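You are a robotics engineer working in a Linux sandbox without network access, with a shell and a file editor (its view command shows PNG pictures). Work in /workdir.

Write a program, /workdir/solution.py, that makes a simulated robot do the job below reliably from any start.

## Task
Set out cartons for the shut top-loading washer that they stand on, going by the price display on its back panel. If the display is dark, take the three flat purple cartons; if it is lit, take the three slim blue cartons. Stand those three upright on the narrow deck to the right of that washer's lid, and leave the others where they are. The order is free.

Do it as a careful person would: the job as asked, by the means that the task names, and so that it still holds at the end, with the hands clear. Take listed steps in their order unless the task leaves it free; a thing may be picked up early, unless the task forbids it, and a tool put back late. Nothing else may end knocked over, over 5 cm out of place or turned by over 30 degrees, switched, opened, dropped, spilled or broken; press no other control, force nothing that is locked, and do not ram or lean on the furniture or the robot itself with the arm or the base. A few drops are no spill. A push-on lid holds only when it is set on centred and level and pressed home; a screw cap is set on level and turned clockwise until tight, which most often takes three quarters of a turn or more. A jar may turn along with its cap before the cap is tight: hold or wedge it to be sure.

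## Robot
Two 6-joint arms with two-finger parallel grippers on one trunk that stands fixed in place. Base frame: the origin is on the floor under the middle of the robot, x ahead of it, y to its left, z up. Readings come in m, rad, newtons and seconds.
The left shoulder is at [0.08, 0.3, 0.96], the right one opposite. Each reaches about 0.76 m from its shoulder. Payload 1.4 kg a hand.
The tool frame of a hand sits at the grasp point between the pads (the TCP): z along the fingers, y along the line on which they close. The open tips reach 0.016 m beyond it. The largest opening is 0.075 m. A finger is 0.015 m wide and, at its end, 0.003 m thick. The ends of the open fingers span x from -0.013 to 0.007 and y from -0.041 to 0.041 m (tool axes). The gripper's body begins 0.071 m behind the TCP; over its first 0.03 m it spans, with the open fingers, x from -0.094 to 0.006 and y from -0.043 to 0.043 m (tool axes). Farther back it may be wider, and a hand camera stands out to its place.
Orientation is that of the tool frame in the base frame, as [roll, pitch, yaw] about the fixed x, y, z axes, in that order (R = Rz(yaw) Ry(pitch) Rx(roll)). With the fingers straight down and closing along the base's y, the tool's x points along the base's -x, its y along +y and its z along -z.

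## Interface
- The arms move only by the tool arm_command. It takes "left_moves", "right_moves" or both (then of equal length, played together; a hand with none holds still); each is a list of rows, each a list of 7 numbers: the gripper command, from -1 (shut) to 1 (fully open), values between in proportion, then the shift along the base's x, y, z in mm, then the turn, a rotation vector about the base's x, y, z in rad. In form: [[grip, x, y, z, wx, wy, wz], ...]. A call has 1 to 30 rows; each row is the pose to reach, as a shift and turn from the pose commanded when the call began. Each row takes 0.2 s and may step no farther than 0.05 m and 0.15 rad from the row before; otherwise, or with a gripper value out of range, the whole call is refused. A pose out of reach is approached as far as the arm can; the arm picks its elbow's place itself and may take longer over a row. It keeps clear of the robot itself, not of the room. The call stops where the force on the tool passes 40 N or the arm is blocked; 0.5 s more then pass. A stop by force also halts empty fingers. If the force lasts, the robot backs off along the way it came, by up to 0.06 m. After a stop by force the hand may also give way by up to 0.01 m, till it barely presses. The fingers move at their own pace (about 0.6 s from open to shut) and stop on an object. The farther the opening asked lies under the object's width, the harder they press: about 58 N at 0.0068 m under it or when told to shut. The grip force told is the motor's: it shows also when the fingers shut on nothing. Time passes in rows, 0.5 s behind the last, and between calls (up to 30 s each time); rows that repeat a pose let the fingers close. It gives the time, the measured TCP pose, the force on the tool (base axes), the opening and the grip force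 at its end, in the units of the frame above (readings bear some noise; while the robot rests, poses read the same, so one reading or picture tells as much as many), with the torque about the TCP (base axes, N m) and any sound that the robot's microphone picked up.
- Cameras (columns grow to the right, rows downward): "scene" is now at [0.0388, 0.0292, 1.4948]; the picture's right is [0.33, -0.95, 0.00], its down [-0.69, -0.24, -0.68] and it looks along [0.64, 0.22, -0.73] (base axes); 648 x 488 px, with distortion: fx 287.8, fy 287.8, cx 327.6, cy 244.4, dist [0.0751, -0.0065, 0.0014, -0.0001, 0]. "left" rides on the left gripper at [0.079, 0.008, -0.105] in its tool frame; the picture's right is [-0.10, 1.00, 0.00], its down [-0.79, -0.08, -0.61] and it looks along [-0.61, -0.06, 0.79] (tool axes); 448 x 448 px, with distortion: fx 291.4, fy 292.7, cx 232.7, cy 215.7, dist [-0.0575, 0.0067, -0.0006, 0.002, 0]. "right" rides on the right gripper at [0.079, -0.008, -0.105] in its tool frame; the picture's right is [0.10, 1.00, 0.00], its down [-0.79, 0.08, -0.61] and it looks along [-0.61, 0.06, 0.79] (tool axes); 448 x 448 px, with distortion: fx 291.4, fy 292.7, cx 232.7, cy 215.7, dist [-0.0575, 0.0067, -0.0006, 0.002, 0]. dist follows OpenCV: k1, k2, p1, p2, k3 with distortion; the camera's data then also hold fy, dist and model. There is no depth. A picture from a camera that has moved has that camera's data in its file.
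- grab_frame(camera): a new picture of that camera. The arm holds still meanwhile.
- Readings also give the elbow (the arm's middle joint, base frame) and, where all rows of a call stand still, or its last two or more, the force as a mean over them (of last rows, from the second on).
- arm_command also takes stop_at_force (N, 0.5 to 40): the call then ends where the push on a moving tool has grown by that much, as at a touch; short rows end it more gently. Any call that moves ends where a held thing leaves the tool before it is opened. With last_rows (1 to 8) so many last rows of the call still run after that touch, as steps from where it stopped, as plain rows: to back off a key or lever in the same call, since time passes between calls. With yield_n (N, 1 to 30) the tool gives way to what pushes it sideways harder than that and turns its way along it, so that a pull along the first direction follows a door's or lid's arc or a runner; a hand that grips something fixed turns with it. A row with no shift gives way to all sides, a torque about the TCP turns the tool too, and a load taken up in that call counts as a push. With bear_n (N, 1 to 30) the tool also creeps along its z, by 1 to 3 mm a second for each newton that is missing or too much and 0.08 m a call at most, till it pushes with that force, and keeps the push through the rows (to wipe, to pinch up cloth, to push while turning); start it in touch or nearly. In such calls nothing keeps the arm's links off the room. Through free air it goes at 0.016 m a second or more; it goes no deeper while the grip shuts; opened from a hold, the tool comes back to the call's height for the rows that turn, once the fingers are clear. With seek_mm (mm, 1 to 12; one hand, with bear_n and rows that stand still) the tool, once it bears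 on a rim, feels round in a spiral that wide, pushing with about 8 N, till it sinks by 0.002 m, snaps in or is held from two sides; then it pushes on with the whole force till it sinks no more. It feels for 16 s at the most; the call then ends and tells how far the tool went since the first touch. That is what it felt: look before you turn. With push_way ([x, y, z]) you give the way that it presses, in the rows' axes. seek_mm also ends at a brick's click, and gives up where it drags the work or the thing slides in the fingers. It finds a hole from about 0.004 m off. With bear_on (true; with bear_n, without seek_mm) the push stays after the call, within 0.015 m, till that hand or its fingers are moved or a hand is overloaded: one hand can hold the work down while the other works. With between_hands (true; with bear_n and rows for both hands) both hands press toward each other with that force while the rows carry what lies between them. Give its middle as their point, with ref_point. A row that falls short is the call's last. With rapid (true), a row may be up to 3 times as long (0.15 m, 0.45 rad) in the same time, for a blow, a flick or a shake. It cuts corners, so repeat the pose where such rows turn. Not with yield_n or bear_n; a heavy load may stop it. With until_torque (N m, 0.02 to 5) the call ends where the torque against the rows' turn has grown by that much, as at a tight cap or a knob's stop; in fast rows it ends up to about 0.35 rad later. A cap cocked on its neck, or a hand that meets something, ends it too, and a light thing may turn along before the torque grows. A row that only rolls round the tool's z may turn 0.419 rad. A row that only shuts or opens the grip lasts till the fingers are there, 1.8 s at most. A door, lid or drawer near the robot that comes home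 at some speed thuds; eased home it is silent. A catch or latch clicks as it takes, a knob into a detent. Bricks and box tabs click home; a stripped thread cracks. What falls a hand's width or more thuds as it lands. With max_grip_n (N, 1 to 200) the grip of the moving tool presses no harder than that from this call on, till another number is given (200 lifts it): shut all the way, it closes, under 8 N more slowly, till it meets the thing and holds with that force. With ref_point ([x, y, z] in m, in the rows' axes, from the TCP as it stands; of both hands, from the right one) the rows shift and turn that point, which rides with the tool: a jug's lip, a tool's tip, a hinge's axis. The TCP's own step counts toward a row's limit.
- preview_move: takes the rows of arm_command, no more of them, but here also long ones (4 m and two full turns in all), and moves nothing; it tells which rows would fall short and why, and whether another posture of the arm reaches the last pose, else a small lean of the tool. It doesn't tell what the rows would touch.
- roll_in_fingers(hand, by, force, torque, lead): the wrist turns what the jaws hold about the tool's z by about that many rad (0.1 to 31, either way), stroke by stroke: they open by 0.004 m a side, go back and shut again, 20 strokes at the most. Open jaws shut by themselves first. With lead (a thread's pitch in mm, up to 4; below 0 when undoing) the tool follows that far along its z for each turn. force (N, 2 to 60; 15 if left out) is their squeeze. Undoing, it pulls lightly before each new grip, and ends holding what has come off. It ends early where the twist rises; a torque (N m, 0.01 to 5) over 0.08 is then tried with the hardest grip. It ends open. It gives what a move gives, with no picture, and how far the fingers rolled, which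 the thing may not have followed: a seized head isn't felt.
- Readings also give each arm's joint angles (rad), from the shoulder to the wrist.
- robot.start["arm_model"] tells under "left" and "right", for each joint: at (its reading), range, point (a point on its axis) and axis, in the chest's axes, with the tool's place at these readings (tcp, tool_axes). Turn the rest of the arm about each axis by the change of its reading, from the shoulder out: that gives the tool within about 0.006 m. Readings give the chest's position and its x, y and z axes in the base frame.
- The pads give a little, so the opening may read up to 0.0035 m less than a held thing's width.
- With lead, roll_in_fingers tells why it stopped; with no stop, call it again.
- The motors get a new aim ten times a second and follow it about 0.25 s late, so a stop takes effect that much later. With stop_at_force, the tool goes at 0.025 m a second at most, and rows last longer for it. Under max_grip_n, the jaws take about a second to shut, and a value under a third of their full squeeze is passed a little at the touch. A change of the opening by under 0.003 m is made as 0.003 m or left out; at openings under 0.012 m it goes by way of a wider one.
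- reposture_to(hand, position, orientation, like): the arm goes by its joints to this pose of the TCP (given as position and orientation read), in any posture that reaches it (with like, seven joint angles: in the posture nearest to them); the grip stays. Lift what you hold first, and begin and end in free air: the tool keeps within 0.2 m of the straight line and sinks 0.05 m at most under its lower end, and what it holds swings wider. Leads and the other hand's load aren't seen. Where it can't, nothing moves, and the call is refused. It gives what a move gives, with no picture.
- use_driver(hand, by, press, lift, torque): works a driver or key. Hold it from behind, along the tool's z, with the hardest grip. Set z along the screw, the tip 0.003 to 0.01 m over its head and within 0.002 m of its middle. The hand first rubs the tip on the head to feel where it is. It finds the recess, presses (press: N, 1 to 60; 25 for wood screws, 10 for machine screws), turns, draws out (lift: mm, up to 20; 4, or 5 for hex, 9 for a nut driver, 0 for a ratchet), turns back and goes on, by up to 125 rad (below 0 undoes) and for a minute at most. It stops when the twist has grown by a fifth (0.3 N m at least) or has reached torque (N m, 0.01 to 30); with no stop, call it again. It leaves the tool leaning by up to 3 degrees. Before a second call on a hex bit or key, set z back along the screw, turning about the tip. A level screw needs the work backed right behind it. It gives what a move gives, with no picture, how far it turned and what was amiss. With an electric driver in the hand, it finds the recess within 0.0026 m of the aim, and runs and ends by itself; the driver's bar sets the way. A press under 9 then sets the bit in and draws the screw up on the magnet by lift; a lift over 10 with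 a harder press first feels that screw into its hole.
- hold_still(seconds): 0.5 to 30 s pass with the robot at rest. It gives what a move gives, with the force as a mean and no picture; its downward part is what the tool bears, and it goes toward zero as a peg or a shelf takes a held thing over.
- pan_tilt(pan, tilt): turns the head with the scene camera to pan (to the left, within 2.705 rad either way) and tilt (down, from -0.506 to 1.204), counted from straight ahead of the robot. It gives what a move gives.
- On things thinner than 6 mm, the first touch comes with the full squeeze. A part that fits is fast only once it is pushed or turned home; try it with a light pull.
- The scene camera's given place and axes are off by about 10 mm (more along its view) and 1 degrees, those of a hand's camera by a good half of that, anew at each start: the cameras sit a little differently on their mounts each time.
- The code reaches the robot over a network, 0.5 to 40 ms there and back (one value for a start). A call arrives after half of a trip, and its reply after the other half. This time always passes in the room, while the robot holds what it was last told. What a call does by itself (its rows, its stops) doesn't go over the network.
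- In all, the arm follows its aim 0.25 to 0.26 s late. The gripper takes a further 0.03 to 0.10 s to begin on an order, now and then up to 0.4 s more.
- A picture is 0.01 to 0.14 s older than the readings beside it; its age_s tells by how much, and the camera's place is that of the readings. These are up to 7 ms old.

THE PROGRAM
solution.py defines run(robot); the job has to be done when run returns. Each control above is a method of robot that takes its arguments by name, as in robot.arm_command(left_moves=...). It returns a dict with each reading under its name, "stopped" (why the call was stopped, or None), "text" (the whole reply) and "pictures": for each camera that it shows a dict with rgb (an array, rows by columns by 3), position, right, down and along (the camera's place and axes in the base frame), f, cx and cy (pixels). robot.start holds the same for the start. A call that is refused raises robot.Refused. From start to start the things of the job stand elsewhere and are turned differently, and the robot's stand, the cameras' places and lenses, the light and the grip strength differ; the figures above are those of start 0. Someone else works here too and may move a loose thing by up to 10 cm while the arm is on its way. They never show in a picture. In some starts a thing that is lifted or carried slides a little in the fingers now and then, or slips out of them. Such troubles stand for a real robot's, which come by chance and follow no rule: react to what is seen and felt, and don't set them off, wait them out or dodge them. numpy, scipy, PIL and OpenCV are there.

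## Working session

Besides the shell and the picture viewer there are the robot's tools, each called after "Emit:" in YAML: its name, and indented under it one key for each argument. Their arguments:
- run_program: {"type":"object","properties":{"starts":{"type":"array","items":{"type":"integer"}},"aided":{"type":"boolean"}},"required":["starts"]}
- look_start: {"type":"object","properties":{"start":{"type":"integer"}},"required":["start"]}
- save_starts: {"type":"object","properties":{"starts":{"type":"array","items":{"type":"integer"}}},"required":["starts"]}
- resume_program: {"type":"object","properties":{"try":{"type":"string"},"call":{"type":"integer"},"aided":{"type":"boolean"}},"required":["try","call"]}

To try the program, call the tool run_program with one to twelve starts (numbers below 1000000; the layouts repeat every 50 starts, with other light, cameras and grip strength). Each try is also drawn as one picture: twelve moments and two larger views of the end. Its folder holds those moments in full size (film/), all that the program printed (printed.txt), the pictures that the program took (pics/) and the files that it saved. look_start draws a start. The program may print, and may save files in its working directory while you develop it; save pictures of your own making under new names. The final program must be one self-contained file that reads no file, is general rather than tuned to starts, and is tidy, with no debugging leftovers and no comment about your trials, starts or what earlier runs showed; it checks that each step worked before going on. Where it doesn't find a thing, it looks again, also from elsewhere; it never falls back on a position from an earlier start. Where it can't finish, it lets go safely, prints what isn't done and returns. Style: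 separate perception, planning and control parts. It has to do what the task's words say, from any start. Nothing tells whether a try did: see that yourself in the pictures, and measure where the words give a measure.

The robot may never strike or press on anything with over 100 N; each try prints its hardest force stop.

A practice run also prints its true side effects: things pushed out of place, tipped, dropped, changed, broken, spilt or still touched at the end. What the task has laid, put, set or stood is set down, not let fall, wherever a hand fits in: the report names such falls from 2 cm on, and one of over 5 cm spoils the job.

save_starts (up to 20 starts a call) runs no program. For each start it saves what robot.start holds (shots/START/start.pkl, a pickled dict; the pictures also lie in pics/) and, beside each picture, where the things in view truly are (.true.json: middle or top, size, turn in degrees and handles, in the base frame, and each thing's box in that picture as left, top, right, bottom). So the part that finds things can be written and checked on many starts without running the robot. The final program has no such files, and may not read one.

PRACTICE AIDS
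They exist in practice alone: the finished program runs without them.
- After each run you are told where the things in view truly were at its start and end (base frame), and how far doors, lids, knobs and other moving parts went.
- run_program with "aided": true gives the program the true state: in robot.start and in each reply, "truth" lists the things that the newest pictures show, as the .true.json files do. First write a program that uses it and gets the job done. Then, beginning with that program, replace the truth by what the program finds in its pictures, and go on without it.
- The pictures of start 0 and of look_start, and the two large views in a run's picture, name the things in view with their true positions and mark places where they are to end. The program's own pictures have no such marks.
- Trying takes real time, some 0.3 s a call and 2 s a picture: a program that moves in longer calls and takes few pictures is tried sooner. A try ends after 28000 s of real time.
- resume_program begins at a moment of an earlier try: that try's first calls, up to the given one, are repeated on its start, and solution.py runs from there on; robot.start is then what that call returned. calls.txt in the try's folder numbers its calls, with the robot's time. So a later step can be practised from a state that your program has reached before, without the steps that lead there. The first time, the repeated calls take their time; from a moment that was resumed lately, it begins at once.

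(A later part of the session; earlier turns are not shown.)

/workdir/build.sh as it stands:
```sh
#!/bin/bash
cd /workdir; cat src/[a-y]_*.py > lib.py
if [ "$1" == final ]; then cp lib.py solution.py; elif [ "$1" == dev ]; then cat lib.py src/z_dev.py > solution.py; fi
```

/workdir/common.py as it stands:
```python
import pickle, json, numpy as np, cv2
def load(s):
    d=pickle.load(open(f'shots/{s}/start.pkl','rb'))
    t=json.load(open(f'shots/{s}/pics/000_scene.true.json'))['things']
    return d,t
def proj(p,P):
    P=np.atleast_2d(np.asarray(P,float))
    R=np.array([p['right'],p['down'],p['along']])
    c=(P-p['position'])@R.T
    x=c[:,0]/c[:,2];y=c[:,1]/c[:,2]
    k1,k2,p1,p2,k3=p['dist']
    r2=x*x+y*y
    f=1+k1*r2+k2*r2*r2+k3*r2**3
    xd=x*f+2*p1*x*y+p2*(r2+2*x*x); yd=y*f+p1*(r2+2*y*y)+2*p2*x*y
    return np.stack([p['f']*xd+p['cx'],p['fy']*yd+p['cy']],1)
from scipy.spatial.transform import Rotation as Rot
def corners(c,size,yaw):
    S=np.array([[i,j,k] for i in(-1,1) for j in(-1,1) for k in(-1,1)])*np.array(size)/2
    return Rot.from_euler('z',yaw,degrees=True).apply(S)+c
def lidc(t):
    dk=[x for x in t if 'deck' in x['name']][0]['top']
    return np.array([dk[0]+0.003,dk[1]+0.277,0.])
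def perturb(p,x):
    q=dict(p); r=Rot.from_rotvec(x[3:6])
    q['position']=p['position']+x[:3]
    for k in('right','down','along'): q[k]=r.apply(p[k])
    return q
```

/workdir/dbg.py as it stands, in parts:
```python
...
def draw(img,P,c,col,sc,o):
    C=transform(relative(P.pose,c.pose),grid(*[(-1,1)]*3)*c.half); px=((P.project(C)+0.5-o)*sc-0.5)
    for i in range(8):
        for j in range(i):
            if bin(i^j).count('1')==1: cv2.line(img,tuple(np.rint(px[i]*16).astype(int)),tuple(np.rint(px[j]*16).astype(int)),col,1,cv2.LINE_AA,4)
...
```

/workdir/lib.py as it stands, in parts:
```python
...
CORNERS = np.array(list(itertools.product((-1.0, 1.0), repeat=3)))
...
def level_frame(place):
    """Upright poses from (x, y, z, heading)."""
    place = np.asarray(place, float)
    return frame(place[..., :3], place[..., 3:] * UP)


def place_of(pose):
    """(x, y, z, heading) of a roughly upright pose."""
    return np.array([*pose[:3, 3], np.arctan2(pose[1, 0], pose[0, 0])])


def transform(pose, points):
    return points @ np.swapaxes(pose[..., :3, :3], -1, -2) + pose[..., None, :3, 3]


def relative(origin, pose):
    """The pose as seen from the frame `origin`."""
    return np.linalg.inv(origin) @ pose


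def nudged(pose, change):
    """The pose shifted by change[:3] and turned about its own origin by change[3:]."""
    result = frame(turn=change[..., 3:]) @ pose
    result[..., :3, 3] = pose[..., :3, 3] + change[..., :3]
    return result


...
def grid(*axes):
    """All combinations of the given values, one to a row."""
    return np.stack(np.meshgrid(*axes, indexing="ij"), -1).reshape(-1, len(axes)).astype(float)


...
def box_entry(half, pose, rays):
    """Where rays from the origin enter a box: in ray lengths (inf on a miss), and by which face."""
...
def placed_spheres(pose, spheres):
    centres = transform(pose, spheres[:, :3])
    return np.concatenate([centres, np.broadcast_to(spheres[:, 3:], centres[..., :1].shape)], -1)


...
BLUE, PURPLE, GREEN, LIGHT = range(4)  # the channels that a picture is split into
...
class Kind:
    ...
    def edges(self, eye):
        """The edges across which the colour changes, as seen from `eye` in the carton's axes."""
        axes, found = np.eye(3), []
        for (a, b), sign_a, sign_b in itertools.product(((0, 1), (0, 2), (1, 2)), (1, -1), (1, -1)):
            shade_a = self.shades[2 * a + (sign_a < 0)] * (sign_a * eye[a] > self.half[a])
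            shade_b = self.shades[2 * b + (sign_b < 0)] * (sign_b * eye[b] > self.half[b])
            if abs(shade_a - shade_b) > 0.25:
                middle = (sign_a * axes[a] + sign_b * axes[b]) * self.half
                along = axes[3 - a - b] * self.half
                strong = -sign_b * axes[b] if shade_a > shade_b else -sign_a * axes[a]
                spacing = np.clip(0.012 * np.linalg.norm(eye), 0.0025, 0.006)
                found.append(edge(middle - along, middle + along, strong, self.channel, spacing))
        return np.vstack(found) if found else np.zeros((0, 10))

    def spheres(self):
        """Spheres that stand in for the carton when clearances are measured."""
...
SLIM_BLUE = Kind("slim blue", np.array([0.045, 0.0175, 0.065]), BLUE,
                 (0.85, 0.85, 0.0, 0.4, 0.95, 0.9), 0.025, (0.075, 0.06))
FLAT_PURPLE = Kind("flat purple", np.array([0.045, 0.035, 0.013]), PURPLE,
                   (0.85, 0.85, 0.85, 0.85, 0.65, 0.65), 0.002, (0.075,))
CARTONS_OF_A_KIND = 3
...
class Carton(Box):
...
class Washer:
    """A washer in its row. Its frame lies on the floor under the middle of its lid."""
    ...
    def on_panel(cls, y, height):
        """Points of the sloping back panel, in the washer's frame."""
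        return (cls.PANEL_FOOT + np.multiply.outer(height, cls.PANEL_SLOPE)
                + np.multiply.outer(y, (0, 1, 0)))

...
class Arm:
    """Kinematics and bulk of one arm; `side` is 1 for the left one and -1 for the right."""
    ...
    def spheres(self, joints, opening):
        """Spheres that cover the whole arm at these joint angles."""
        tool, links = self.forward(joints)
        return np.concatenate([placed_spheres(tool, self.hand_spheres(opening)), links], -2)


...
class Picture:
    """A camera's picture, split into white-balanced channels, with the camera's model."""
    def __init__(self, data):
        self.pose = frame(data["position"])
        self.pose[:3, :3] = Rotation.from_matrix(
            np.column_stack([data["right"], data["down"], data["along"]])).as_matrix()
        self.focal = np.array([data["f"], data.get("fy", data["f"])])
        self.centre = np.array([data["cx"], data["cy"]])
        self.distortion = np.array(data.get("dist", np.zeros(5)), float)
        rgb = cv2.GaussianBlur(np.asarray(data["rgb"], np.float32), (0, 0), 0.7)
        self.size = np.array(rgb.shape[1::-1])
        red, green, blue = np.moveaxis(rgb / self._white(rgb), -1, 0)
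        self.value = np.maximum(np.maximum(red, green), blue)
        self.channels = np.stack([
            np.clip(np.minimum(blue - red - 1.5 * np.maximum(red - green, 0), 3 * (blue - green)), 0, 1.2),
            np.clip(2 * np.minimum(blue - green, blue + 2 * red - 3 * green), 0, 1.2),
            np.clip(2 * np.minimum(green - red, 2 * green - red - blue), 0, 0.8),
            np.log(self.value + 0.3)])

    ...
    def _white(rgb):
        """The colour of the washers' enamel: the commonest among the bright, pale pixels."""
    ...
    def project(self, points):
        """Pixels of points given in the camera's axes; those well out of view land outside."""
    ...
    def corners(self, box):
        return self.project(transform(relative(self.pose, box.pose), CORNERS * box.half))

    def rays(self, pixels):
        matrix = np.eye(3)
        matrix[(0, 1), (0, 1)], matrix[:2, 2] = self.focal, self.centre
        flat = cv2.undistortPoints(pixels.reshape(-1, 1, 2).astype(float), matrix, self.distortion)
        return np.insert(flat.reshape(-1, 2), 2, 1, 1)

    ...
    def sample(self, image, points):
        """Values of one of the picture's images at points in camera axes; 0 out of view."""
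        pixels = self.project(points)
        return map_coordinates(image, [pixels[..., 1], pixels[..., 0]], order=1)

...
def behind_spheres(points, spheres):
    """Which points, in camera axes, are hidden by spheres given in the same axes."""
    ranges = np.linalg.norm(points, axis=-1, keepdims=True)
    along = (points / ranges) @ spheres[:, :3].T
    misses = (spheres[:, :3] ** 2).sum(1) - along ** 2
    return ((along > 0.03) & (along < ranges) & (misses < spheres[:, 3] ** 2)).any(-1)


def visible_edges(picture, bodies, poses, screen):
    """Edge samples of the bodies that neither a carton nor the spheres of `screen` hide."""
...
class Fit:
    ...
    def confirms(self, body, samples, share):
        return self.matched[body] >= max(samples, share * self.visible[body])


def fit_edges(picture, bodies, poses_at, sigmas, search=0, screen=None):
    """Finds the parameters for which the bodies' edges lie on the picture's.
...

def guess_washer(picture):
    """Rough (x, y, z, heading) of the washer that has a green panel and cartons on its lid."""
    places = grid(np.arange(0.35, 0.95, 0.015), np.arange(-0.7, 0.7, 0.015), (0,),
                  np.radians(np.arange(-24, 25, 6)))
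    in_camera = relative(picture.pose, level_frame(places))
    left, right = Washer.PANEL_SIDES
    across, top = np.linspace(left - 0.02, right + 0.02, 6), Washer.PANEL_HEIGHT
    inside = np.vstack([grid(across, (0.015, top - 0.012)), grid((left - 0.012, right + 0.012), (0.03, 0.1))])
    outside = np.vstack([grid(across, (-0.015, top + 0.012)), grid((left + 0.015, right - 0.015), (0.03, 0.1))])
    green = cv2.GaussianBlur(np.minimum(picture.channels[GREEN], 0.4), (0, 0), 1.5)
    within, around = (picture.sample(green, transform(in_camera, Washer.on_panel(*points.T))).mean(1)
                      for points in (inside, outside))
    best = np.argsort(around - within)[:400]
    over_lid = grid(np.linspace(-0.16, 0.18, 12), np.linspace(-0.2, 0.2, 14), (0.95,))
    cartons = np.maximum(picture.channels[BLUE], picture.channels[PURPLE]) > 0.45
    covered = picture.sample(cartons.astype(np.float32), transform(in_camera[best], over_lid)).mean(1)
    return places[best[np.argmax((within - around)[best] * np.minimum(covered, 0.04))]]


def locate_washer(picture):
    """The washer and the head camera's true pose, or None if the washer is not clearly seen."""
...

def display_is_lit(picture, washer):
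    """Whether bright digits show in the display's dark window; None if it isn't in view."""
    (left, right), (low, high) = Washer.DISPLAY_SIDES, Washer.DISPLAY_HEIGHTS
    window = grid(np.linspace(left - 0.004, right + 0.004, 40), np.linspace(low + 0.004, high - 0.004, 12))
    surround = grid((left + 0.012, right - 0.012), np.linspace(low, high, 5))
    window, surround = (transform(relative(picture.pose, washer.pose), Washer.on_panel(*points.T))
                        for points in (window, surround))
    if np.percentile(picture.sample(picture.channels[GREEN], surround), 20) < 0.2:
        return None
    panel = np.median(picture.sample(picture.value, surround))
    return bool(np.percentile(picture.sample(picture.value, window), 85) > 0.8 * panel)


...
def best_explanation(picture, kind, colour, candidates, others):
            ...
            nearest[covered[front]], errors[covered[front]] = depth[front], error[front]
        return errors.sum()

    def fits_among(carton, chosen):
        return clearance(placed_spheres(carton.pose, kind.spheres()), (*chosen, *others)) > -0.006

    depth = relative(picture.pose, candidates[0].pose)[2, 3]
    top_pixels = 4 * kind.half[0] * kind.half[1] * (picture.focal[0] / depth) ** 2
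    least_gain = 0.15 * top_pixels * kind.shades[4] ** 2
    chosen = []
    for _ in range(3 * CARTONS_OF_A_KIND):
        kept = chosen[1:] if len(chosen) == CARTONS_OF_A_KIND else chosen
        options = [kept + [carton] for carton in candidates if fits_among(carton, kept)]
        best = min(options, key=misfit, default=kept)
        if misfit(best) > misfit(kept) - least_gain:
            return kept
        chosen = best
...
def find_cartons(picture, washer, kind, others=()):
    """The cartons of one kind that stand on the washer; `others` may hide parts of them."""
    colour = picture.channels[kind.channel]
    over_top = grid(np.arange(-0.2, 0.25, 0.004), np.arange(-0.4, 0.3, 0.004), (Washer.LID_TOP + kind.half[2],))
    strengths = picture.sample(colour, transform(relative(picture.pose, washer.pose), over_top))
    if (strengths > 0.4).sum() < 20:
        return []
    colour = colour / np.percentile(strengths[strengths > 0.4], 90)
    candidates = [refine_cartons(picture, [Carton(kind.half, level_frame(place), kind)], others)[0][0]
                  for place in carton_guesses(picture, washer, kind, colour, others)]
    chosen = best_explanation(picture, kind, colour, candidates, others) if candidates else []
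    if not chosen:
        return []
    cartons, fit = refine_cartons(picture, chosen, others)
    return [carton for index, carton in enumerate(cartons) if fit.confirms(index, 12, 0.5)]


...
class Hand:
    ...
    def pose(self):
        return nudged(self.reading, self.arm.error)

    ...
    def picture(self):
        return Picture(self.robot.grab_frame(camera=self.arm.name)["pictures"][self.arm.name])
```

Emit:
run_program:
  starts: [7,21,23,36,42,49]
  aided: true

```text
start 7: the program ran to its end; ended at 48 s after 21 calls; force stops 0; side effects: none; picture: runs/008_start7/film.png
truly, at the start (base frame, m): dye catcher box middle [0.431, 0.123, 0.984], turned 7.0 degrees; washer five deck top [0.555, -0.07, 0.908], turned -90.0 degrees; dye catcher box middle [0.458, 0.207, 0.984], turned 166.0 degrees; dye catcher box middle [0.566, 0.271, 0.984], turned -75.0 degrees; washer five lid middle [0.558, 0.207, 0.915], turned to -0.0 degrees (shut 0.0, open 99.0); washer six lid middle [0.558, -0.451, 0.915], turned to -0.0 degrees (shut 0.0, open 99.0); dryer sheet box middle [0.668, 0.33, 0.932], turned -90.0 degrees; dryer sheet box middle [0.668, 0.22, 0.932], turned -90.0 degrees; dryer sheet box middle [0.668, 0.11, 0.932], turned -90.0 degrees
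truly, at the end (base frame, m): dye catcher box middle [0.431, 0.123, 0.984], turned 7.0 degrees; washer five deck top [0.555, -0.07, 0.908], turned -90.0 degrees; dye catcher box middle [0.458, 0.207, 0.984], turned 166.0 degrees; dye catcher box middle [0.566, 0.271, 0.984], turned -75.0 degrees; washer six lid middle [0.558, -0.451, 0.915], turned to -0.0 degrees (shut 0.0, open 99.0)
truly, parts that move: washer five lid turns from 0 (shut) to 99 (open) degrees: -0 at the start, -0 to -0 on the way, -0 at the end; washer six lid turns from 0 (shut) to 99 (open) degrees: -0 at the start, -0 to -0 on the way, -0 at the end

start 21: the program ran to its end; ended at 48 s after 21 calls; force stops 0; side effects: none; picture: runs/008_start21/film.png
truly, at the start (base frame, m): dye catcher box middle [0.462, 0.149, 0.984], turned 53.0 degrees; washer five deck top [0.555, -0.07, 0.908], turned -90.0 degrees; dye catcher box middle [0.567, 0.164, 0.984], turned 93.0 degrees; dye catcher box middle [0.409, 0.314, 0.984], turned 126.0 degrees; washer five lid middle [0.558, 0.207, 0.915], turned to -0.0 degrees (shut 0.0, open 99.0); washer six lid middle [0.558, -0.451, 0.915], turned to -0.0 degrees (shut 0.0, open 99.0); dryer sheet box middle [0.67, 0.33, 0.932], turned -90.0 degrees; dryer sheet box middle [0.67, 0.22, 0.932], turned -90.0 degrees; dryer sheet box middle [0.67, 0.11, 0.932], turned -90.0 degrees
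truly, at the end (base frame, m): dye catcher box middle [0.462, 0.149, 0.984], turned 53.0 degrees; washer five deck top [0.555, -0.07, 0.908], turned -90.0 degrees; dye catcher box middle [0.567, 0.164, 0.984], turned 93.0 degrees; dye catcher box middle [0.409, 0.314, 0.984], turned 126.0 degrees; washer six lid middle [0.558, -0.451, 0.915], turned to -0.0 degrees (shut 0.0, open 99.0)
truly, parts that move: washer five lid turns from 0 (shut) to 99 (open) degrees: -0 at the start, -0 to -0 on the way, -0 at the end; washer six lid turns from 0 (shut) to 99 (open) degrees: -0 at the start, -0 to -0 on the way, -0 at the end

start 23: the program ran to its end; ended at 45 s after 22 calls; force stops 0; side effects: none; picture: runs/008_start23/film.png
truly, at the start (base frame, m): dye catcher box middle [0.66, 0.173, 0.984], turned -56.0 degrees; washer five deck top [0.655, -0.02, 0.908], turned -90.0 degrees; dye catcher box middle [0.552, 0.221, 0.984], turned -148.0 degrees; dye catcher box middle [0.672, 0.3, 0.984], turned 146.0 degrees; washer five lid middle [0.658, 0.257, 0.915], turned to -0.0 degrees (shut 0.0, open 99.0); washer six lid middle [0.658, -0.401, 0.915], turned to -0.0 degrees (shut 0.0, open 99.0)
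truly, at the end (base frame, m): dye catcher box middle [0.66, 0.173, 0.984], turned -56.0 degrees; washer five deck top [0.655, -0.02, 0.908], turned -90.0 degrees; dye catcher box middle [0.552, 0.221, 0.984], turned -148.0 degrees; dye catcher box middle [0.672, 0.3, 0.984], turned 146.0 degrees; washer six lid middle [0.658, -0.401, 0.915], turned to -0.0 degrees (shut 0.0, open 99.0)
truly, parts that move: washer five lid turns from 0 (shut) to 99 (open) degrees: -0 at the start, -0 to -0 on the way, -0 at the end; washer six lid turns from 0 (shut) to 99 (open) degrees: -0 at the start, -0 to -0 on the way, -0 at the end

start 36: the program ran to its end; ended at 45 s after 22 calls; force stops 0; side effects: none; picture: runs/008_start36/film.png
truly, at the start (base frame, m): dye catcher box middle [0.556, 0.09, 0.984], turned 52.0 degrees; washer five deck top [0.655, -0.12, 0.908], turned -90.0 degrees; dye catcher box middle [0.704, 0.128, 0.984], turned -87.0 degrees; dye catcher box middle [0.58, 0.183, 0.984], turned -1.0 degrees; washer five lid middle [0.658, 0.157, 0.915], turned to -0.0 degrees (shut 0.0, open 99.0); washer six lid middle [0.658, -0.501, 0.915], turned to -0.0 degrees (shut 0.0, open 99.0)
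truly, at the end (base frame, m): dye catcher box middle [0.556, 0.09, 0.984], turned 52.0 degrees; washer five deck top [0.655, -0.12, 0.908], turned -90.0 degrees; dye catcher box middle [0.704, 0.128, 0.984], turned -87.0 degrees; dye catcher box middle [0.58, 0.183, 0.984], turned -1.0 degrees; washer six lid middle [0.658, -0.501, 0.915], turned to -0.0 degrees (shut 0.0, open 99.0)
truly, parts that move: washer five lid turns from 0 (shut) to 99 (open) degrees: -0 at the start, -0 to -0 on the way, -0 at the end; washer six lid turns from 0 (shut) to 99 (open) degrees: -0 at the start, -0 to -0 on the way, -0 at the end

start 42: the program ran to its end; ended at 46 s after 22 calls; force stops 0; side effects: none; picture: runs/008_start42/film.png
truly, at the start (base frame, m): dye catcher box middle [0.573, 0.068, 0.984], turned -13.0 degrees; washer five deck top [0.605, -0.07, 0.908], turned -90.0 degrees; dye catcher box middle [0.567, 0.218, 0.984], turned -172.0 degrees; dye catcher box middle [0.558, 0.29, 0.984], turned -18.0 degrees; washer five lid middle [0.608, 0.207, 0.915], turned to -0.0 degrees (shut 0.0, open 99.0); washer six lid middle [0.608, -0.451, 0.915], turned to -0.0 degrees (shut 0.0, open 99.0); dryer sheet box middle [0.68, 0.191, 0.932], turned -90.0 degrees; dryer sheet box middle [0.68, 0.301, 0.932], turned -90.0 degrees; dryer sheet box middle [0.68, 0.081, 0.932], turned -90.0 degrees
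truly, at the end (base frame, m): dye catcher box middle [0.573, 0.068, 0.984], turned -13.0 degrees; washer five deck top [0.605, -0.07, 0.908], turned -90.0 degrees; dye catcher box middle [0.567, 0.218, 0.984], turned -172.0 degrees; dye catcher box middle [0.558, 0.29, 0.984], turned -18.0 degrees; washer six lid middle [0.608, -0.451, 0.915], turned to -0.0 degrees (shut 0.0, open 99.0)
truly, parts that move: washer five lid turns from 0 (shut) to 99 (open) degrees: -0 at the start, -0 to -0 on the way, -0 at the end; washer six lid turns from 0 (shut) to 99 (open) degrees: -0 at the start, -0 to -0 on the way, -0 at the end

start 49: the program ran to its end; ended at 50 s after 23 calls; force stops 0; side effects: none; picture: runs/008_start49/film.png
truly, at the start (base frame, m): dye catcher box middle [0.473, 0.007, 0.984], turned -148.0 degrees; washer five deck top [0.555, -0.12, 0.908], turned -90.0 degrees; dye catcher box middle [0.499, 0.148, 0.984], turned 109.0 degrees; dye catcher box middle [0.521, 0.3, 0.984], turned 32.0 degrees; washer five lid middle [0.558, 0.157, 0.915], turned to -0.0 degrees (shut 0.0, open 99.0); washer six lid middle [0.558, -0.501, 0.915], turned to -0.0 degrees (shut 0.0, open 99.0); dryer sheet box middle [0.682, 0.28, 0.932], turned -90.0 degrees; dryer sheet box middle [0.682, 0.17, 0.932], turned -90.0 degrees
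truly, at the end (base frame, m): dye catcher box middle [0.473, 0.007, 0.984], turned -148.0 degrees; washer five deck top [0.555, -0.12, 0.908], turned -90.0 degrees; dye catcher box middle [0.499, 0.148, 0.984], turned 109.0 degrees; dye catcher box middle [0.521, 0.3, 0.984], turned 32.0 degrees; washer six lid middle [0.558, -0.501, 0.915], turned to -0.0 degrees (shut 0.0, open 99.0)
truly, parts that move: washer five lid turns from 0 (shut) to 99 (open) degrees: -0 at the start, -0 to -0 on the way, -0 at the end; washer six lid turns from 0 (shut) to 99 (open) degrees: -0 at the start, -0 to -0 on the way, -0 at the end
```

```bash
cd /workdir && cat > survey_t.py <<'EOF'
from lib import *
import pickle,sys,glob,dbg
def things(r):
    t=r['truth']; return t['things'] if isinstance(t,dict) else t
tiles=[]
for f in sys.argv[1:]:
    L=pickle.load(open(f+'/log.pkl','rb'))
    r=[r for n,k,r in L if n=='grab_frame' and k['camera']=='scene'][0]
    P=Picture(r['pictures']['scene']); W,P.pose=locate_washer(P)
    B=find_cartons(P,W,SLIM_BLUE); Q=find_cartons(P,W,FLAT_PURPLE,B); print(f,len(B),len(Q),W.pose[:3,3].round(3))
    rgb=np.ascontiguousarray(r['pictures']['scene']['rgb'][...,::-1])
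    c=P.project(transform(np.linalg.inv(P.pose),W.pose[None,:3,3]+[0,0,.95]))[0]; o=np.rint(c-[85,65]).astype(int); sc=3
    img=cv2.resize(rgb[o[1]:o[1]+130,o[0]:o[0]+200],None,fx=sc,fy=sc,interpolation=cv2.INTER_CUBIC)
    for c in B: dbg.draw(img,P,c,(0,255,255),sc,o)
    for c in Q: dbg.draw(img,P,c,(0,255,0),sc,o)
    tiles.append(img)
    if len(tiles)==1: tiles.append(cv2.resize(rgb,(600,390)))
while len(tiles)%2: tiles.append(0*tiles[0])
cv2.imwrite('w/dbg.png',np.vstack([np.hstack(tiles[i:i+2]) for i in range(0,len(tiles),2)]))
EOF
export OMP_NUM_THREADS=1; python survey_t.py runs/008*
```

```text
runs/008_start21 2 1 [0.573 0.215 0.   ]
runs/008_start23 3 0 [0.66  0.265 0.   ]
runs/008_start36 2 1 [0.655 0.167 0.   ]
runs/008_start42 3 0 [0.607 0.211 0.   ]
runs/008_start49 3 3 [0.551 0.257 0.   ]
runs/008_start7 3 2 [0.542 0.201 0.   ]
```

View /workdir/w/dbg.png

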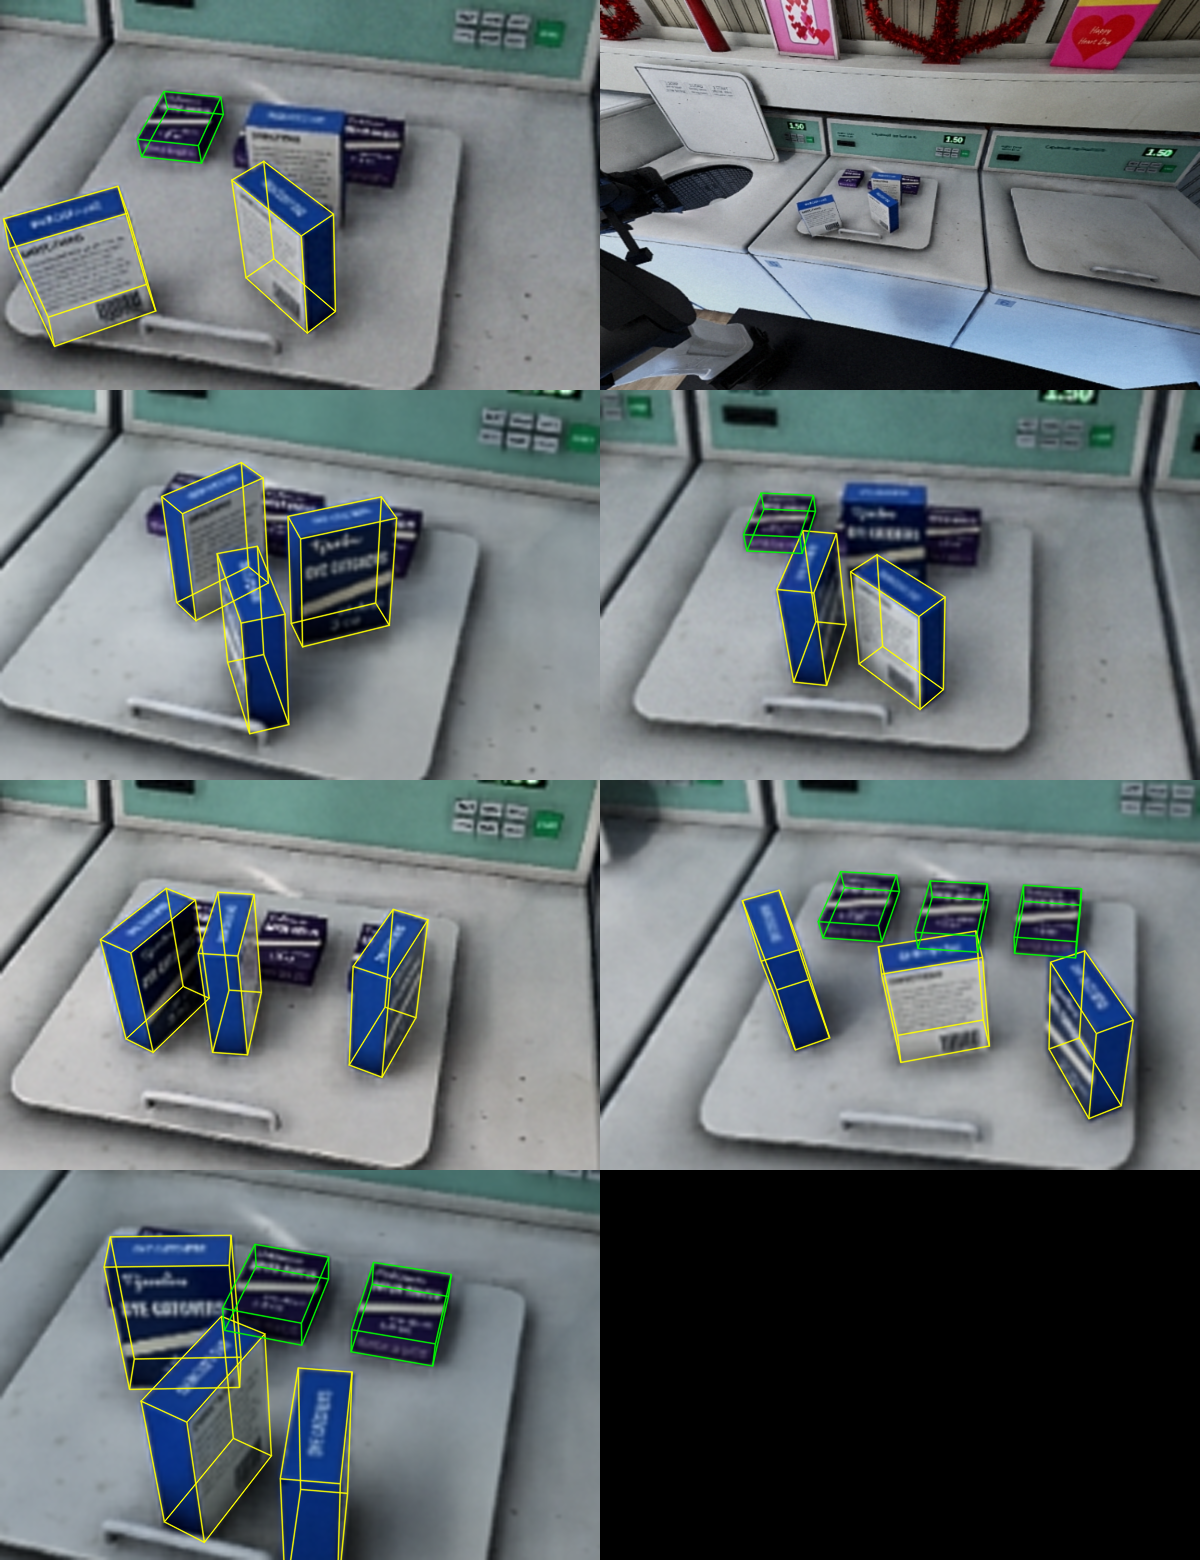

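```bash
cd /workdir && export OMP_NUM_THREADS=1; python - <<'EOF'
from lib import *
import pickle
L=pickle.load(open('runs/008_start49/log.pkl','rb'))
r=[r for n,k,r in L if n=='grab_frame' and k['camera']=='scene'][0]
P=Picture(r['pictures']['scene']); print(guess_washer(P)); W,P.pose=locate_washer(P)
img=cv2.resize(np.ascontiguousarray(r['pictures']['scene']['rgb'][...,::-1]),None,fx=1.5,fy=1.5)
pose=relative(P.pose,W.pose); s,o=visible_edges(P,[Washer],pose[None],None)
for p in P.project(transform(pose,s[:,:3])): cv2.circle(img,tuple(np.rint(p*1.5).astype(int)),1,(0,0,255),-1)
g=cv2.resize((P.channels[GREEN]*400).clip(0,255).astype(np.uint8),None,fx=1.5,fy=1.5)
cv2.imwrite('w/dbg.png',np.vstack([img[50:500],np.dstack([g]*3)[50:400]]))
EOF
```

```text
[0.485 0.245 0.    0.   ]
```

View /workdir/w/dbg.png

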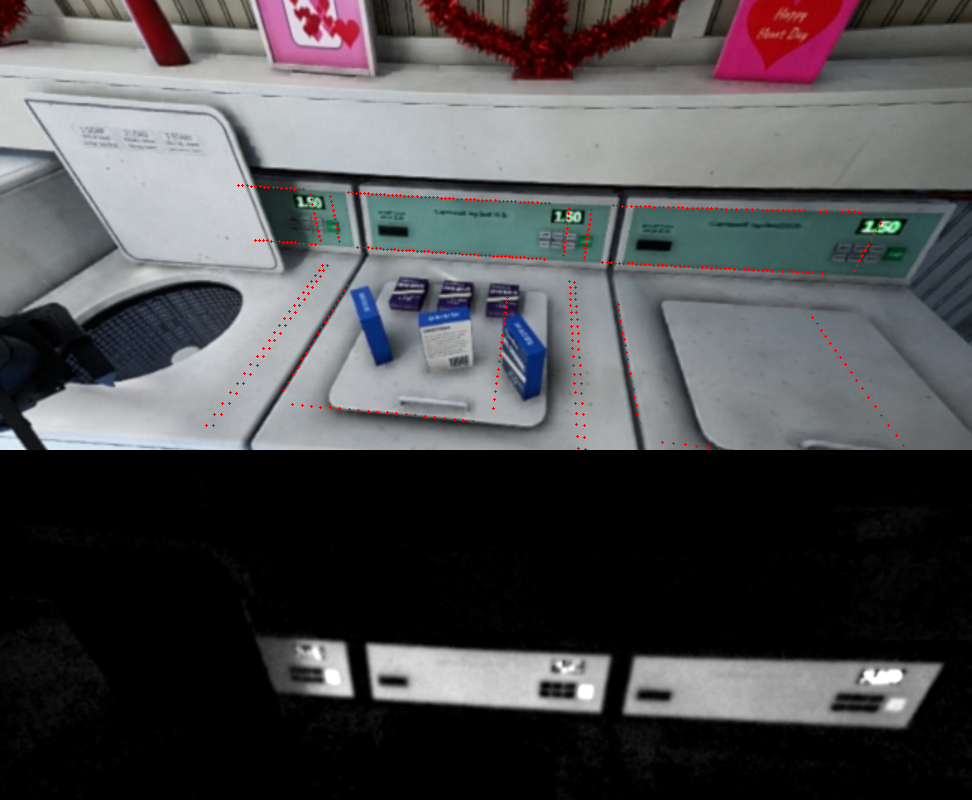

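```bash
cd /workdir && python - <<'EOF'
s=open('src/c_perception.py').read()
a=s.index('def guess_washer'); b=s.index('def display_is_lit')
s=s[:a]+'''def washer_guesses(picture, count=4):
    """Rough (x, y, z, heading) of washers that have a green panel and cartons on the lid."""
    places = grid(np.arange(0.35, 0.95, 0.015), np.arange(-0.7, 0.7, 0.015), (-0.02, 0, 0.02),
                  np.radians(np.arange(-24, 25, 6)))
    in_camera = relative(picture.pose, level_frame(places))
    left, right = Washer.PANEL_SIDES
    across, top = np.linspace(left - 0.02, right + 0.02, 6), Washer.PANEL_HEIGHT
    heights = np.linspace(0.02, top - 0.02, 4)
    inside = np.vstack([grid(across, (0.015, top - 0.012)), grid((left - 0.012, right + 0.012), heights)])
    outside = np.vstack([grid(across, (-0.015, top + 0.012)), grid((left + 0.022, right - 0.022), heights)])
    green = cv2.GaussianBlur(np.minimum(picture.channels[GREEN], 0.4), (0, 0), 1.5)
    within, around = (picture.sample(green, transform(in_camera, Washer.on_panel(*points.T))).mean(1)
                      for points in (inside, outside))
    best = np.argsort(around - within)[:1500]
    over_lid = grid(np.linspace(-0.16, 0.18, 12), np.linspace(-0.2, 0.2, 14), (0.95,))
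    cartons = np.maximum(picture.channels[BLUE], picture.channels[PURPLE]) > 0.45
    covered = picture.sample(cartons.astype(np.float32), transform(in_camera[best], over_lid)).mean(1)
    places, scores = places[best] * (1, 1, 0, 1), (within - around)[best] * np.minimum(covered, 0.04)
    guesses = []
    while len(guesses) < count and scores.max() > 0:
        guesses.append(places[scores.argmax()])
        scores[np.linalg.norm(places[:, :2] - guesses[-1][:2], axis=1) < 0.04] = 0
    return guesses


def locate_washer(picture):
    """The washer and the head camera's true pose, or None if the washer is not clearly seen."""
    def fitted(place, heading_sigma):
        def poses_at(values):
            washer = level_frame(place + np.insert(values[6:], 2, 0))
            return [relative(nudged(picture.pose, values[:6]), washer)]

        sigmas = [0.009, 0.005, 0.009, 0.01, 0.01, 0.01, 0.025, 0.02, heading_sigma]
        fit = fit_edges(picture, [Washer], poses_at, sigmas, search=16)
        return place + np.insert(fit.values[6:], 2, 0), fit

    for guess in washer_guesses(picture):
        found, result = fitted(guess, 0.05)
        if abs(found[3]) < 0.045:  # square to the robot, within what the camera's mount leaves open
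            found, result = fitted(found * (1, 1, 1, 0), 1e-4)
        if result.confirms(0, 150, 0.65):
            return Washer(level_frame(found)), nudged(picture.pose, result.values[:6])
    return None


'''+s[b:]
open('src/c_perception.py','w').write(s)
EOF
./build.sh; export OMP_NUM_THREADS=1; python - <<'EOF'
import lib,common,pickle,glob,time
from lib import *
orig=lib.fit_edges; H=[]
def spy(*a,**k):
    f=orig(*a,**k); H.append(f); return f
lib.fit_edges=spy
out=[]
for s in range(60):
    d,t=common.load(s); H.clear(); r=lib.locate_washer(Picture(d['pictures']['scene']))
    out.append((s,len(H),int(H[-1].matched[0]),round(float(H[-1].matched[0]/H[-1].visible[0]),2),None if r is None else int(1000*np.abs(r[0].pose[:3,3]-common.lidc(t)).max())))
print(sorted(out,key=lambda o:o[3])[:8],[o for o in out if o[1]>2 or o[4] is None or o[4]>20])
for f in sorted(glob.glob('runs/008*')):
    L=pickle.load(open(f+'/log.pkl','rb'))
    r=[r for n,k,r in L if n=='grab_frame' and k['camera']=='scene'][0]
    P=Picture(r['pictures']['scene']); H.clear(); t=time.time(); W,P.pose=lib.locate_washer(P); print(f,len(H),H[-1].matched,H[-1].visible,W.pose[:2,3].round(3),round(time.time()-t,1),end=' ')
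    o2=lib.best_explanation
    def spy2(p,k,c,cand,o):
        r=o2(p,k,c,cand,o); print(len(cand),'cands',len({tuple((x.pose[:2,3]/.03).round()) for x in cand}),'chosen',len(r),end=' '); return r
    lib.best_explanation=spy2
    B=lib.find_cartons(P,W,SLIM_BLUE); print(H[-1].matched,H[-1].visible); lib.best_explanation=o2
EOF
```

```text
[(51, 2, 310, 0.82, 14), (52, 2, 314, 0.82, 12), (2, 2, 343, 0.84, 3), (17, 2, 362, 0.84, 11), (22, 2, 348, 0.84, 2), (47, 2, 407, 0.84, 15), (4, 2, 409, 0.85, 2), (20, 2, 372, 0.85, 14)] []
runs/008_start21 2 [462] [476] [0.573 0.215] 0.7 36 cands 13 chosen 2 [79 40] [82 40]
runs/008_start23 2 [427] [440] [0.66  0.265] 0.7 36 cands 17 chosen 3 [77 79 69] [118 103  82]
runs/008_start36 2 [471] [487] [0.656 0.167] 0.7 36 cands 16 chosen 3 [81 77 45] [82 82 97]
runs/008_start42 2 [464] [476] [0.607 0.211] 0.9 36 cands 14 chosen 3 [81 81 81] [ 82  82 103]
runs/008_start49 2 [465] [481] [0.557 0.163] 0.7 36 cands 14 chosen 3 [80 82 40] [118  82  40]
runs/008_start7 2 [395] [404] [0.541 0.201] 0.8 36 cands 15 chosen 3 [98 76 56] [118  82  80]
```

```bash
cd /workdir && export OMP_NUM_THREADS=1; cat > colstat.py <<'EOF'
from lib import *
import common,pickle,os
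np.set_printoptions(suppress=True,precision=2,linewidth=200)
if not os.path.exists('w/colstat.pkl'):
  R=[]
  for s in range(60):
    d,t=common.load(s); P=Picture(d['pictures']['scene']); W,P.pose=locate_washer(P); sh=W.pose[:3,3]-common.lidc(t)
    rgb=cv2.GaussianBlur(d['pictures']['scene']['rgb'].astype(np.float32),(0,0),.7); rgb/=P._white(rgb)
    C=[Carton(k.half,level_frame([*(b['centre']+sh),np.radians(b['yaw']+o)]),k) for b in t for n,k,o in(('dye',SLIM_BLUE,0),('dryer',FLAT_PURPLE,90)) if n in b['name']]
    px=np.vstack([P.corners(c) for c in C]); pix=grid(*(range(int(a)-10,int(b)+10) for a,b in zip(px.min(0),px.max(0)))).astype(int); rays=P.rays(pix)
    best=np.full(len(rays),np.inf); lab=np.full(len(rays),-1)
    for c in C:
        de,f=box_entry(c.half,relative(P.pose,c.pose),rays); m=de<best; best[m]=de[m]; lab[m]=f[m]+10*(c.kind is FLAT_PURPLE)
    R.append((rgb[pix[:,1],pix[:,0]],lab))
  pickle.dump(R,open('w/colstat.pkl','wb'))
R=pickle.load(open('w/colstat.pkl','rb'))
def chans(x):
    r,g,b=x.T; v=x.max(1)
    B=np.clip(np.minimum(b-r-1.5*np.maximum(r-g,0),3*(b-g)),0,1.2)
    Pp=np.clip(2*np.minimum(b-g,b+2*r-3*g),0,1.2)
    P2=np.clip(3*np.minimum(b-g,2*(r-g)+0.5*(b-g))/(v+.3),0,1.2)
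    B2=np.clip(np.minimum(b-r-1.5*np.maximum(r-g,0),3*(b-g))*1.6/(v+.5),0,1.2)
    return np.stack([B,B2,Pp,P2],1)
for name,ls in(('blue end',(0,1)),('blue back',(2,)),('blue front',(3,)),('blue top',(4,)),('purple side',(10,11,12,13)),('purple top',(14,)),('bg',(-1,))):
    X=[x[np.isin(l,ls)] for x,l in R]; X=[x for x in X if len(x)>30]
    print(name,np.median([np.median(x,0) for x in X],0))
    M=np.array([np.percentile(chans(x),75,axis=0) for x in X]); print('   p75 over starts min/10/med/max',*np.percentile(M,[0,10,50,100],axis=0).T)
EOF
python colstat.py
```

```text
blue end [0.07 0.26 0.58]
   p75 over starts min/10/med/max [0.29 0.4  0.61 0.81] [0.55 0.67 0.82 0.95] [0.02 0.06 0.11 0.18] [0.   0.   0.   0.03]
blue back [0.84 0.84 0.86]
   p75 over starts min/10/med/max [0.   0.   0.03 0.15] [0.   0.   0.04 0.21] [0.   0.   0.03 0.12] [0.   0.   0.01 0.08]
blue front [0.22 0.28 0.45]
   p75 over starts min/10/med/max [0.08 0.13 0.25 0.36] [0.17 0.25 0.42 0.61] [0.   0.02 0.06 0.28] [0.   0.   0.   0.21]
blue top [0.21 0.42 0.89]
   p75 over starts min/10/med/max [0.62 0.66 0.73 0.83] [0.77 0.8  0.84 0.9 ] [0.   0.04 0.09 0.26] [0. 0. 0. 0.]
purple side [0.27 0.21 0.41]
   p75 over starts min/10/med/max [0.03 0.05 0.06 0.19] [0.07 0.09 0.14 0.26] [0.2  0.29 0.46 0.68] [0.28 0.71 0.86 0.97]
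purple top [0.38 0.35 0.52]
   p75 over starts min/10/med/max [0.05 0.07 0.09 0.15] [0.08 0.12 0.15 0.22] [0.32 0.33 0.37 0.44] [0.53 0.59 0.71 0.85]
bg [0.84 0.85 0.88]
   p75 over starts min/10/med/max [0.03 0.04 0.05 0.07] [0.03 0.05 0.06 0.09] [0.01 0.02 0.03 0.06] [0.   0.   0.01 0.04]
```

```bash
cd /workdir && python - <<'EOF'
s=open('src/c_perception.py').read()
s=s.replace('''        self.channels = np.stack([
            np.clip(np.minimum(blue - red - 1.5 * np.maximum(red - green, 0), 3 * (blue - green)), 0, 1.2),
            np.clip(2 * np.minimum(blue - green, blue + 2 * red - 3 * green), 0, 1.2),
''','''        blueness = np.minimum(blue - red - 1.5 * np.maximum(red - green, 0), 3 * (blue - green))
        purpleness = np.minimum(blue - green, 0.5 * blue + 2 * red - 2.5 * green)
        self.channels = np.stack([
            np.clip(1.6 * blueness / (self.value + 0.5), 0, 1),
            np.clip(3 * purpleness / (self.value + 0.3), 0, 1),
''')
s=s.replace('''    colour = picture.channels[kind.channel]
    over_top = grid(np.arange(-0.2, 0.25, 0.004), np.arange(-0.4, 0.3, 0.004), (Washer.LID_TOP + kind.half[2],))
    strengths = picture.sample(colour, transform(relative(picture.pose, washer.pose), over_top))
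    if (strengths > 0.4).sum() < 20:
        return []
    colour = colour / np.percentile(strengths[strengths > 0.4], 90)
''','''    colour = cv2.morphologyEx(picture.channels[kind.channel], cv2.MORPH_CLOSE, np.ones((3, 3)))
''')
s=s.replace("least_gain = 0.15 *","least_gain = 0.1 *")
open('src/c_perception.py','w').write(s)
s=open('src/b_models.py').read()
s=s.replace("(0.85, 0.85, 0.0, 0.4, 0.95, 0.9)","(0.75, 0.75, 0.0, 0.33, 0.75, 0.75)").replace("(0.85, 0.85, 0.85, 0.85, 0.65, 0.65)","(0.75, 0.75, 0.75, 0.75, 0.6, 0.6)").replace("abs(shade_a - shade_b) > 0.25","abs(shade_a - shade_b) > 0.35")
open('src/b_models.py','w').write(s)
EOF
cat > t_scene.py <<'EOF'
from lib import *
import common,time,sys,pickle,os,glob
np.set_printoptions(suppress=True,linewidth=200,precision=1)
def things(r):
    t=r['truth']; return t['things'] if isinstance(t,dict) else t
def cases():
    if os.path.exists('w/cases.pkl'): return pickle.load(open('w/cases.pkl','rb'))
    out=[]
    for s in range(60):
        d,t=common.load(s); r=locate_washer(Picture(d['pictures']['scene']))
        sp=np.vstack([Arm(n,g).spheres(np.delete(d[n+'_joint angles'],2),.075) for n,g in(('left',1),('right',-1))])
        out.append((s,d['pictures']['scene'],t,r[0].pose,r[1],sp))
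    for f in sorted(glob.glob('runs/008*')):
        r=[r for n,k,r in pickle.load(open(f+'/log.pkl','rb')) if n=='grab_frame' and k['camera']=='scene'][0]
        w=locate_washer(Picture(r['pictures']['scene'])); out.append((f[5:],r['pictures']['scene'],things(r),w[0].pose,w[1],np.zeros((0,4))))
    pickle.dump(out,open('w/cases.pkl','wb')); return out
E=[];EP=[];nq=[];t0=time.time()
for s,pic,t,Wp,cam,sp in cases():
    P=Picture(pic); P.pose=cam; W=Washer(Wp); sh=W.pose[:3,3]-common.lidc(t)
    B=find_cartons(P,W,SLIM_BLUE); Q=find_cartons(P,W,FLAT_PURPLE,B); out=[]; nq.append(len(Q))
    scr=placed_spheres(np.linalg.inv(cam),sp)
    for name,F,acc in(('dye catcher box',B,E),('dryer sheet box',Q,EP)):
        T=[b for b in t if b['name']==name]
        for b in T:
            hid=behind_spheres(transform(relative(cam,level_frame([*(b['centre']+sh),np.radians(b['yaw'])])),CORNERS*SLIM_BLUE.half),scr).any()
            if hid: continue
            c=min(F,key=lambda c:np.linalg.norm(c.pose[:2,3]-sh[:2]-b['centre'][:2]),default=None)
            e=None
            if c is not None:
                pl=place_of(c.pose); e=np.r_[1000*(pl[:2]-sh[:2]-b['centre'][:2]),(np.degrees(pl[3])-b['yaw']+90*(F is B))%180-90]
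            if e is None or abs(e[:2]).max()>45: out.append(name[:3]+' MISSING'); continue
            acc.append(e)
            if abs(e).max()>(5 if F is B else 15): out.append((name[:3],e))
    if out: print(s,len(B),len(Q),*out)
print(np.median(E,0),np.median(np.abs(E),0),np.median(np.abs(EP),0),np.bincount(nq),(time.time()-t0)/66)
EOF
./build.sh; export OMP_NUM_THREADS=1; python t_scene.py
```

```text
0 3 2 dry MISSING
4 3 2 dry MISSING
5 3 2 dry MISSING
6 2 2 dye MISSING
7 2 2 dye MISSING dry MISSING
9 2 3 ('dry', array([ 8.1, 15.8, 87.3]))
11 2 2 dye MISSING
12 3 1 ('dye', array([-1.5, -1.3, 10. ])) dry MISSING dry MISSING
14 3 2 dry MISSING
17 2 3 ('dry', array([ -8.7, -10.2, -89. ]))
21 1 2 dye MISSING dry MISSING
25 3 2 ('dye', array([3.8, 3.3, 7.1])) ('dye', array([2.1, 2.7, 5.7])) dry MISSING
26 3 3 ('dry', array([ -9.2, -11.3, -88.6]))
34 3 2 dry MISSING
36 3 2 ('dye', array([-5.7, -2.5,  4.2]))
42 3 1 dry MISSING dry MISSING
45 3 2 dry MISSING
46 2 1 dry MISSING
47 3 2 dry MISSING
49 2 3 dye MISSING ('dry', array([22. ,  1. ,  3.8]))
50 3 3 dry MISSING
53 3 3 ('dye', array([5. , 0.8, 1.5]))
54 3 2 dry MISSING
55 3 2 dry MISSING
56 3 2 ('dye', array([  1.6,  -0.3, -11.3]))
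59 2 3 ('dry', array([ 6.2, 15.7, 86.9]))
008_start21 2 2 dye MISSING
008_start36 3 2 ('dye', array([-5.9, -1.6,  2.1]))
008_start7 2 2 dye MISSING
[ 1.2 -0.4  0.1] [1.5 1.  1.1] [1.7 1.3 1.6] [ 0  7 24 35] 1.9070120146780303
```

```bash
cd /workdir && cat > dbg2.py <<'EOF'
from lib import *
import lib,pickle,sys,dbg,common
np.set_printoptions(suppress=True,linewidth=200,precision=2)
C={str(c[0]):c for c in pickle.load(open('w/cases.pkl','rb'))}
tiles=[]
for s in sys.argv[1:]:
    s,pic,t,Wp,cam,sp=C[s]; P=Picture(pic); P.pose=cam; W=Washer(Wp); sh=W.pose[:3,3]-common.lidc(t)
    orig=lib.refine_cartons; last={}
    def spy(p,c,o=()):
        r=orig(p,c,o); last['r']=r; last.setdefault('c',[]).append(r[0][0]); return r
    lib.refine_cartons=spy
    B=lib.find_cartons(P,W,SLIM_BLUE); cs,fit=last['r']; print(s,fit.visible,fit.matched,[round(1000*min(np.linalg.norm(c.pose[:3,3]-sh-b['centre']) for c in last['c'])) for b in t if 'dye' in b['name']])
    lib.refine_cartons=orig
    c=P.project(transform(np.linalg.inv(P.pose),W.pose[None,:3,3]+[-.05,0.03,.97]))[0]; o=np.rint(c-[75,50]).astype(int); sc=4
    crop=lambda im: cv2.resize(im[o[1]:o[1]+100,o[0]:o[0]+150],None,fx=sc,fy=sc,interpolation=cv2.INTER_CUBIC)
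    img=crop(np.ascontiguousarray(pic['rgb'][...,::-1]))
    ch=crop(np.clip(np.dstack([P.channels[0]]*3)*255,0,255).astype(np.uint8))
    for c in cs: dbg.draw(ch,P,c,(0,0,255),sc,o)
    tiles.append(np.hstack([img,ch]))
cv2.imwrite('w/dbg.png',np.vstack(tiles))
EOF
export OMP_NUM_THREADS=1; python dbg2.py 008_start21 008_start7 12 25
```

```text
008_start21 [82 40] [82 40] [2, 21, 1]
008_start7 [82 82 55] [82 78 17] [0, 3, 21]
12 [82 82 82] [74 78 55] [2, 2, 3]
25 [82 82 82] [81 79 80] [2, 5, 3]
```

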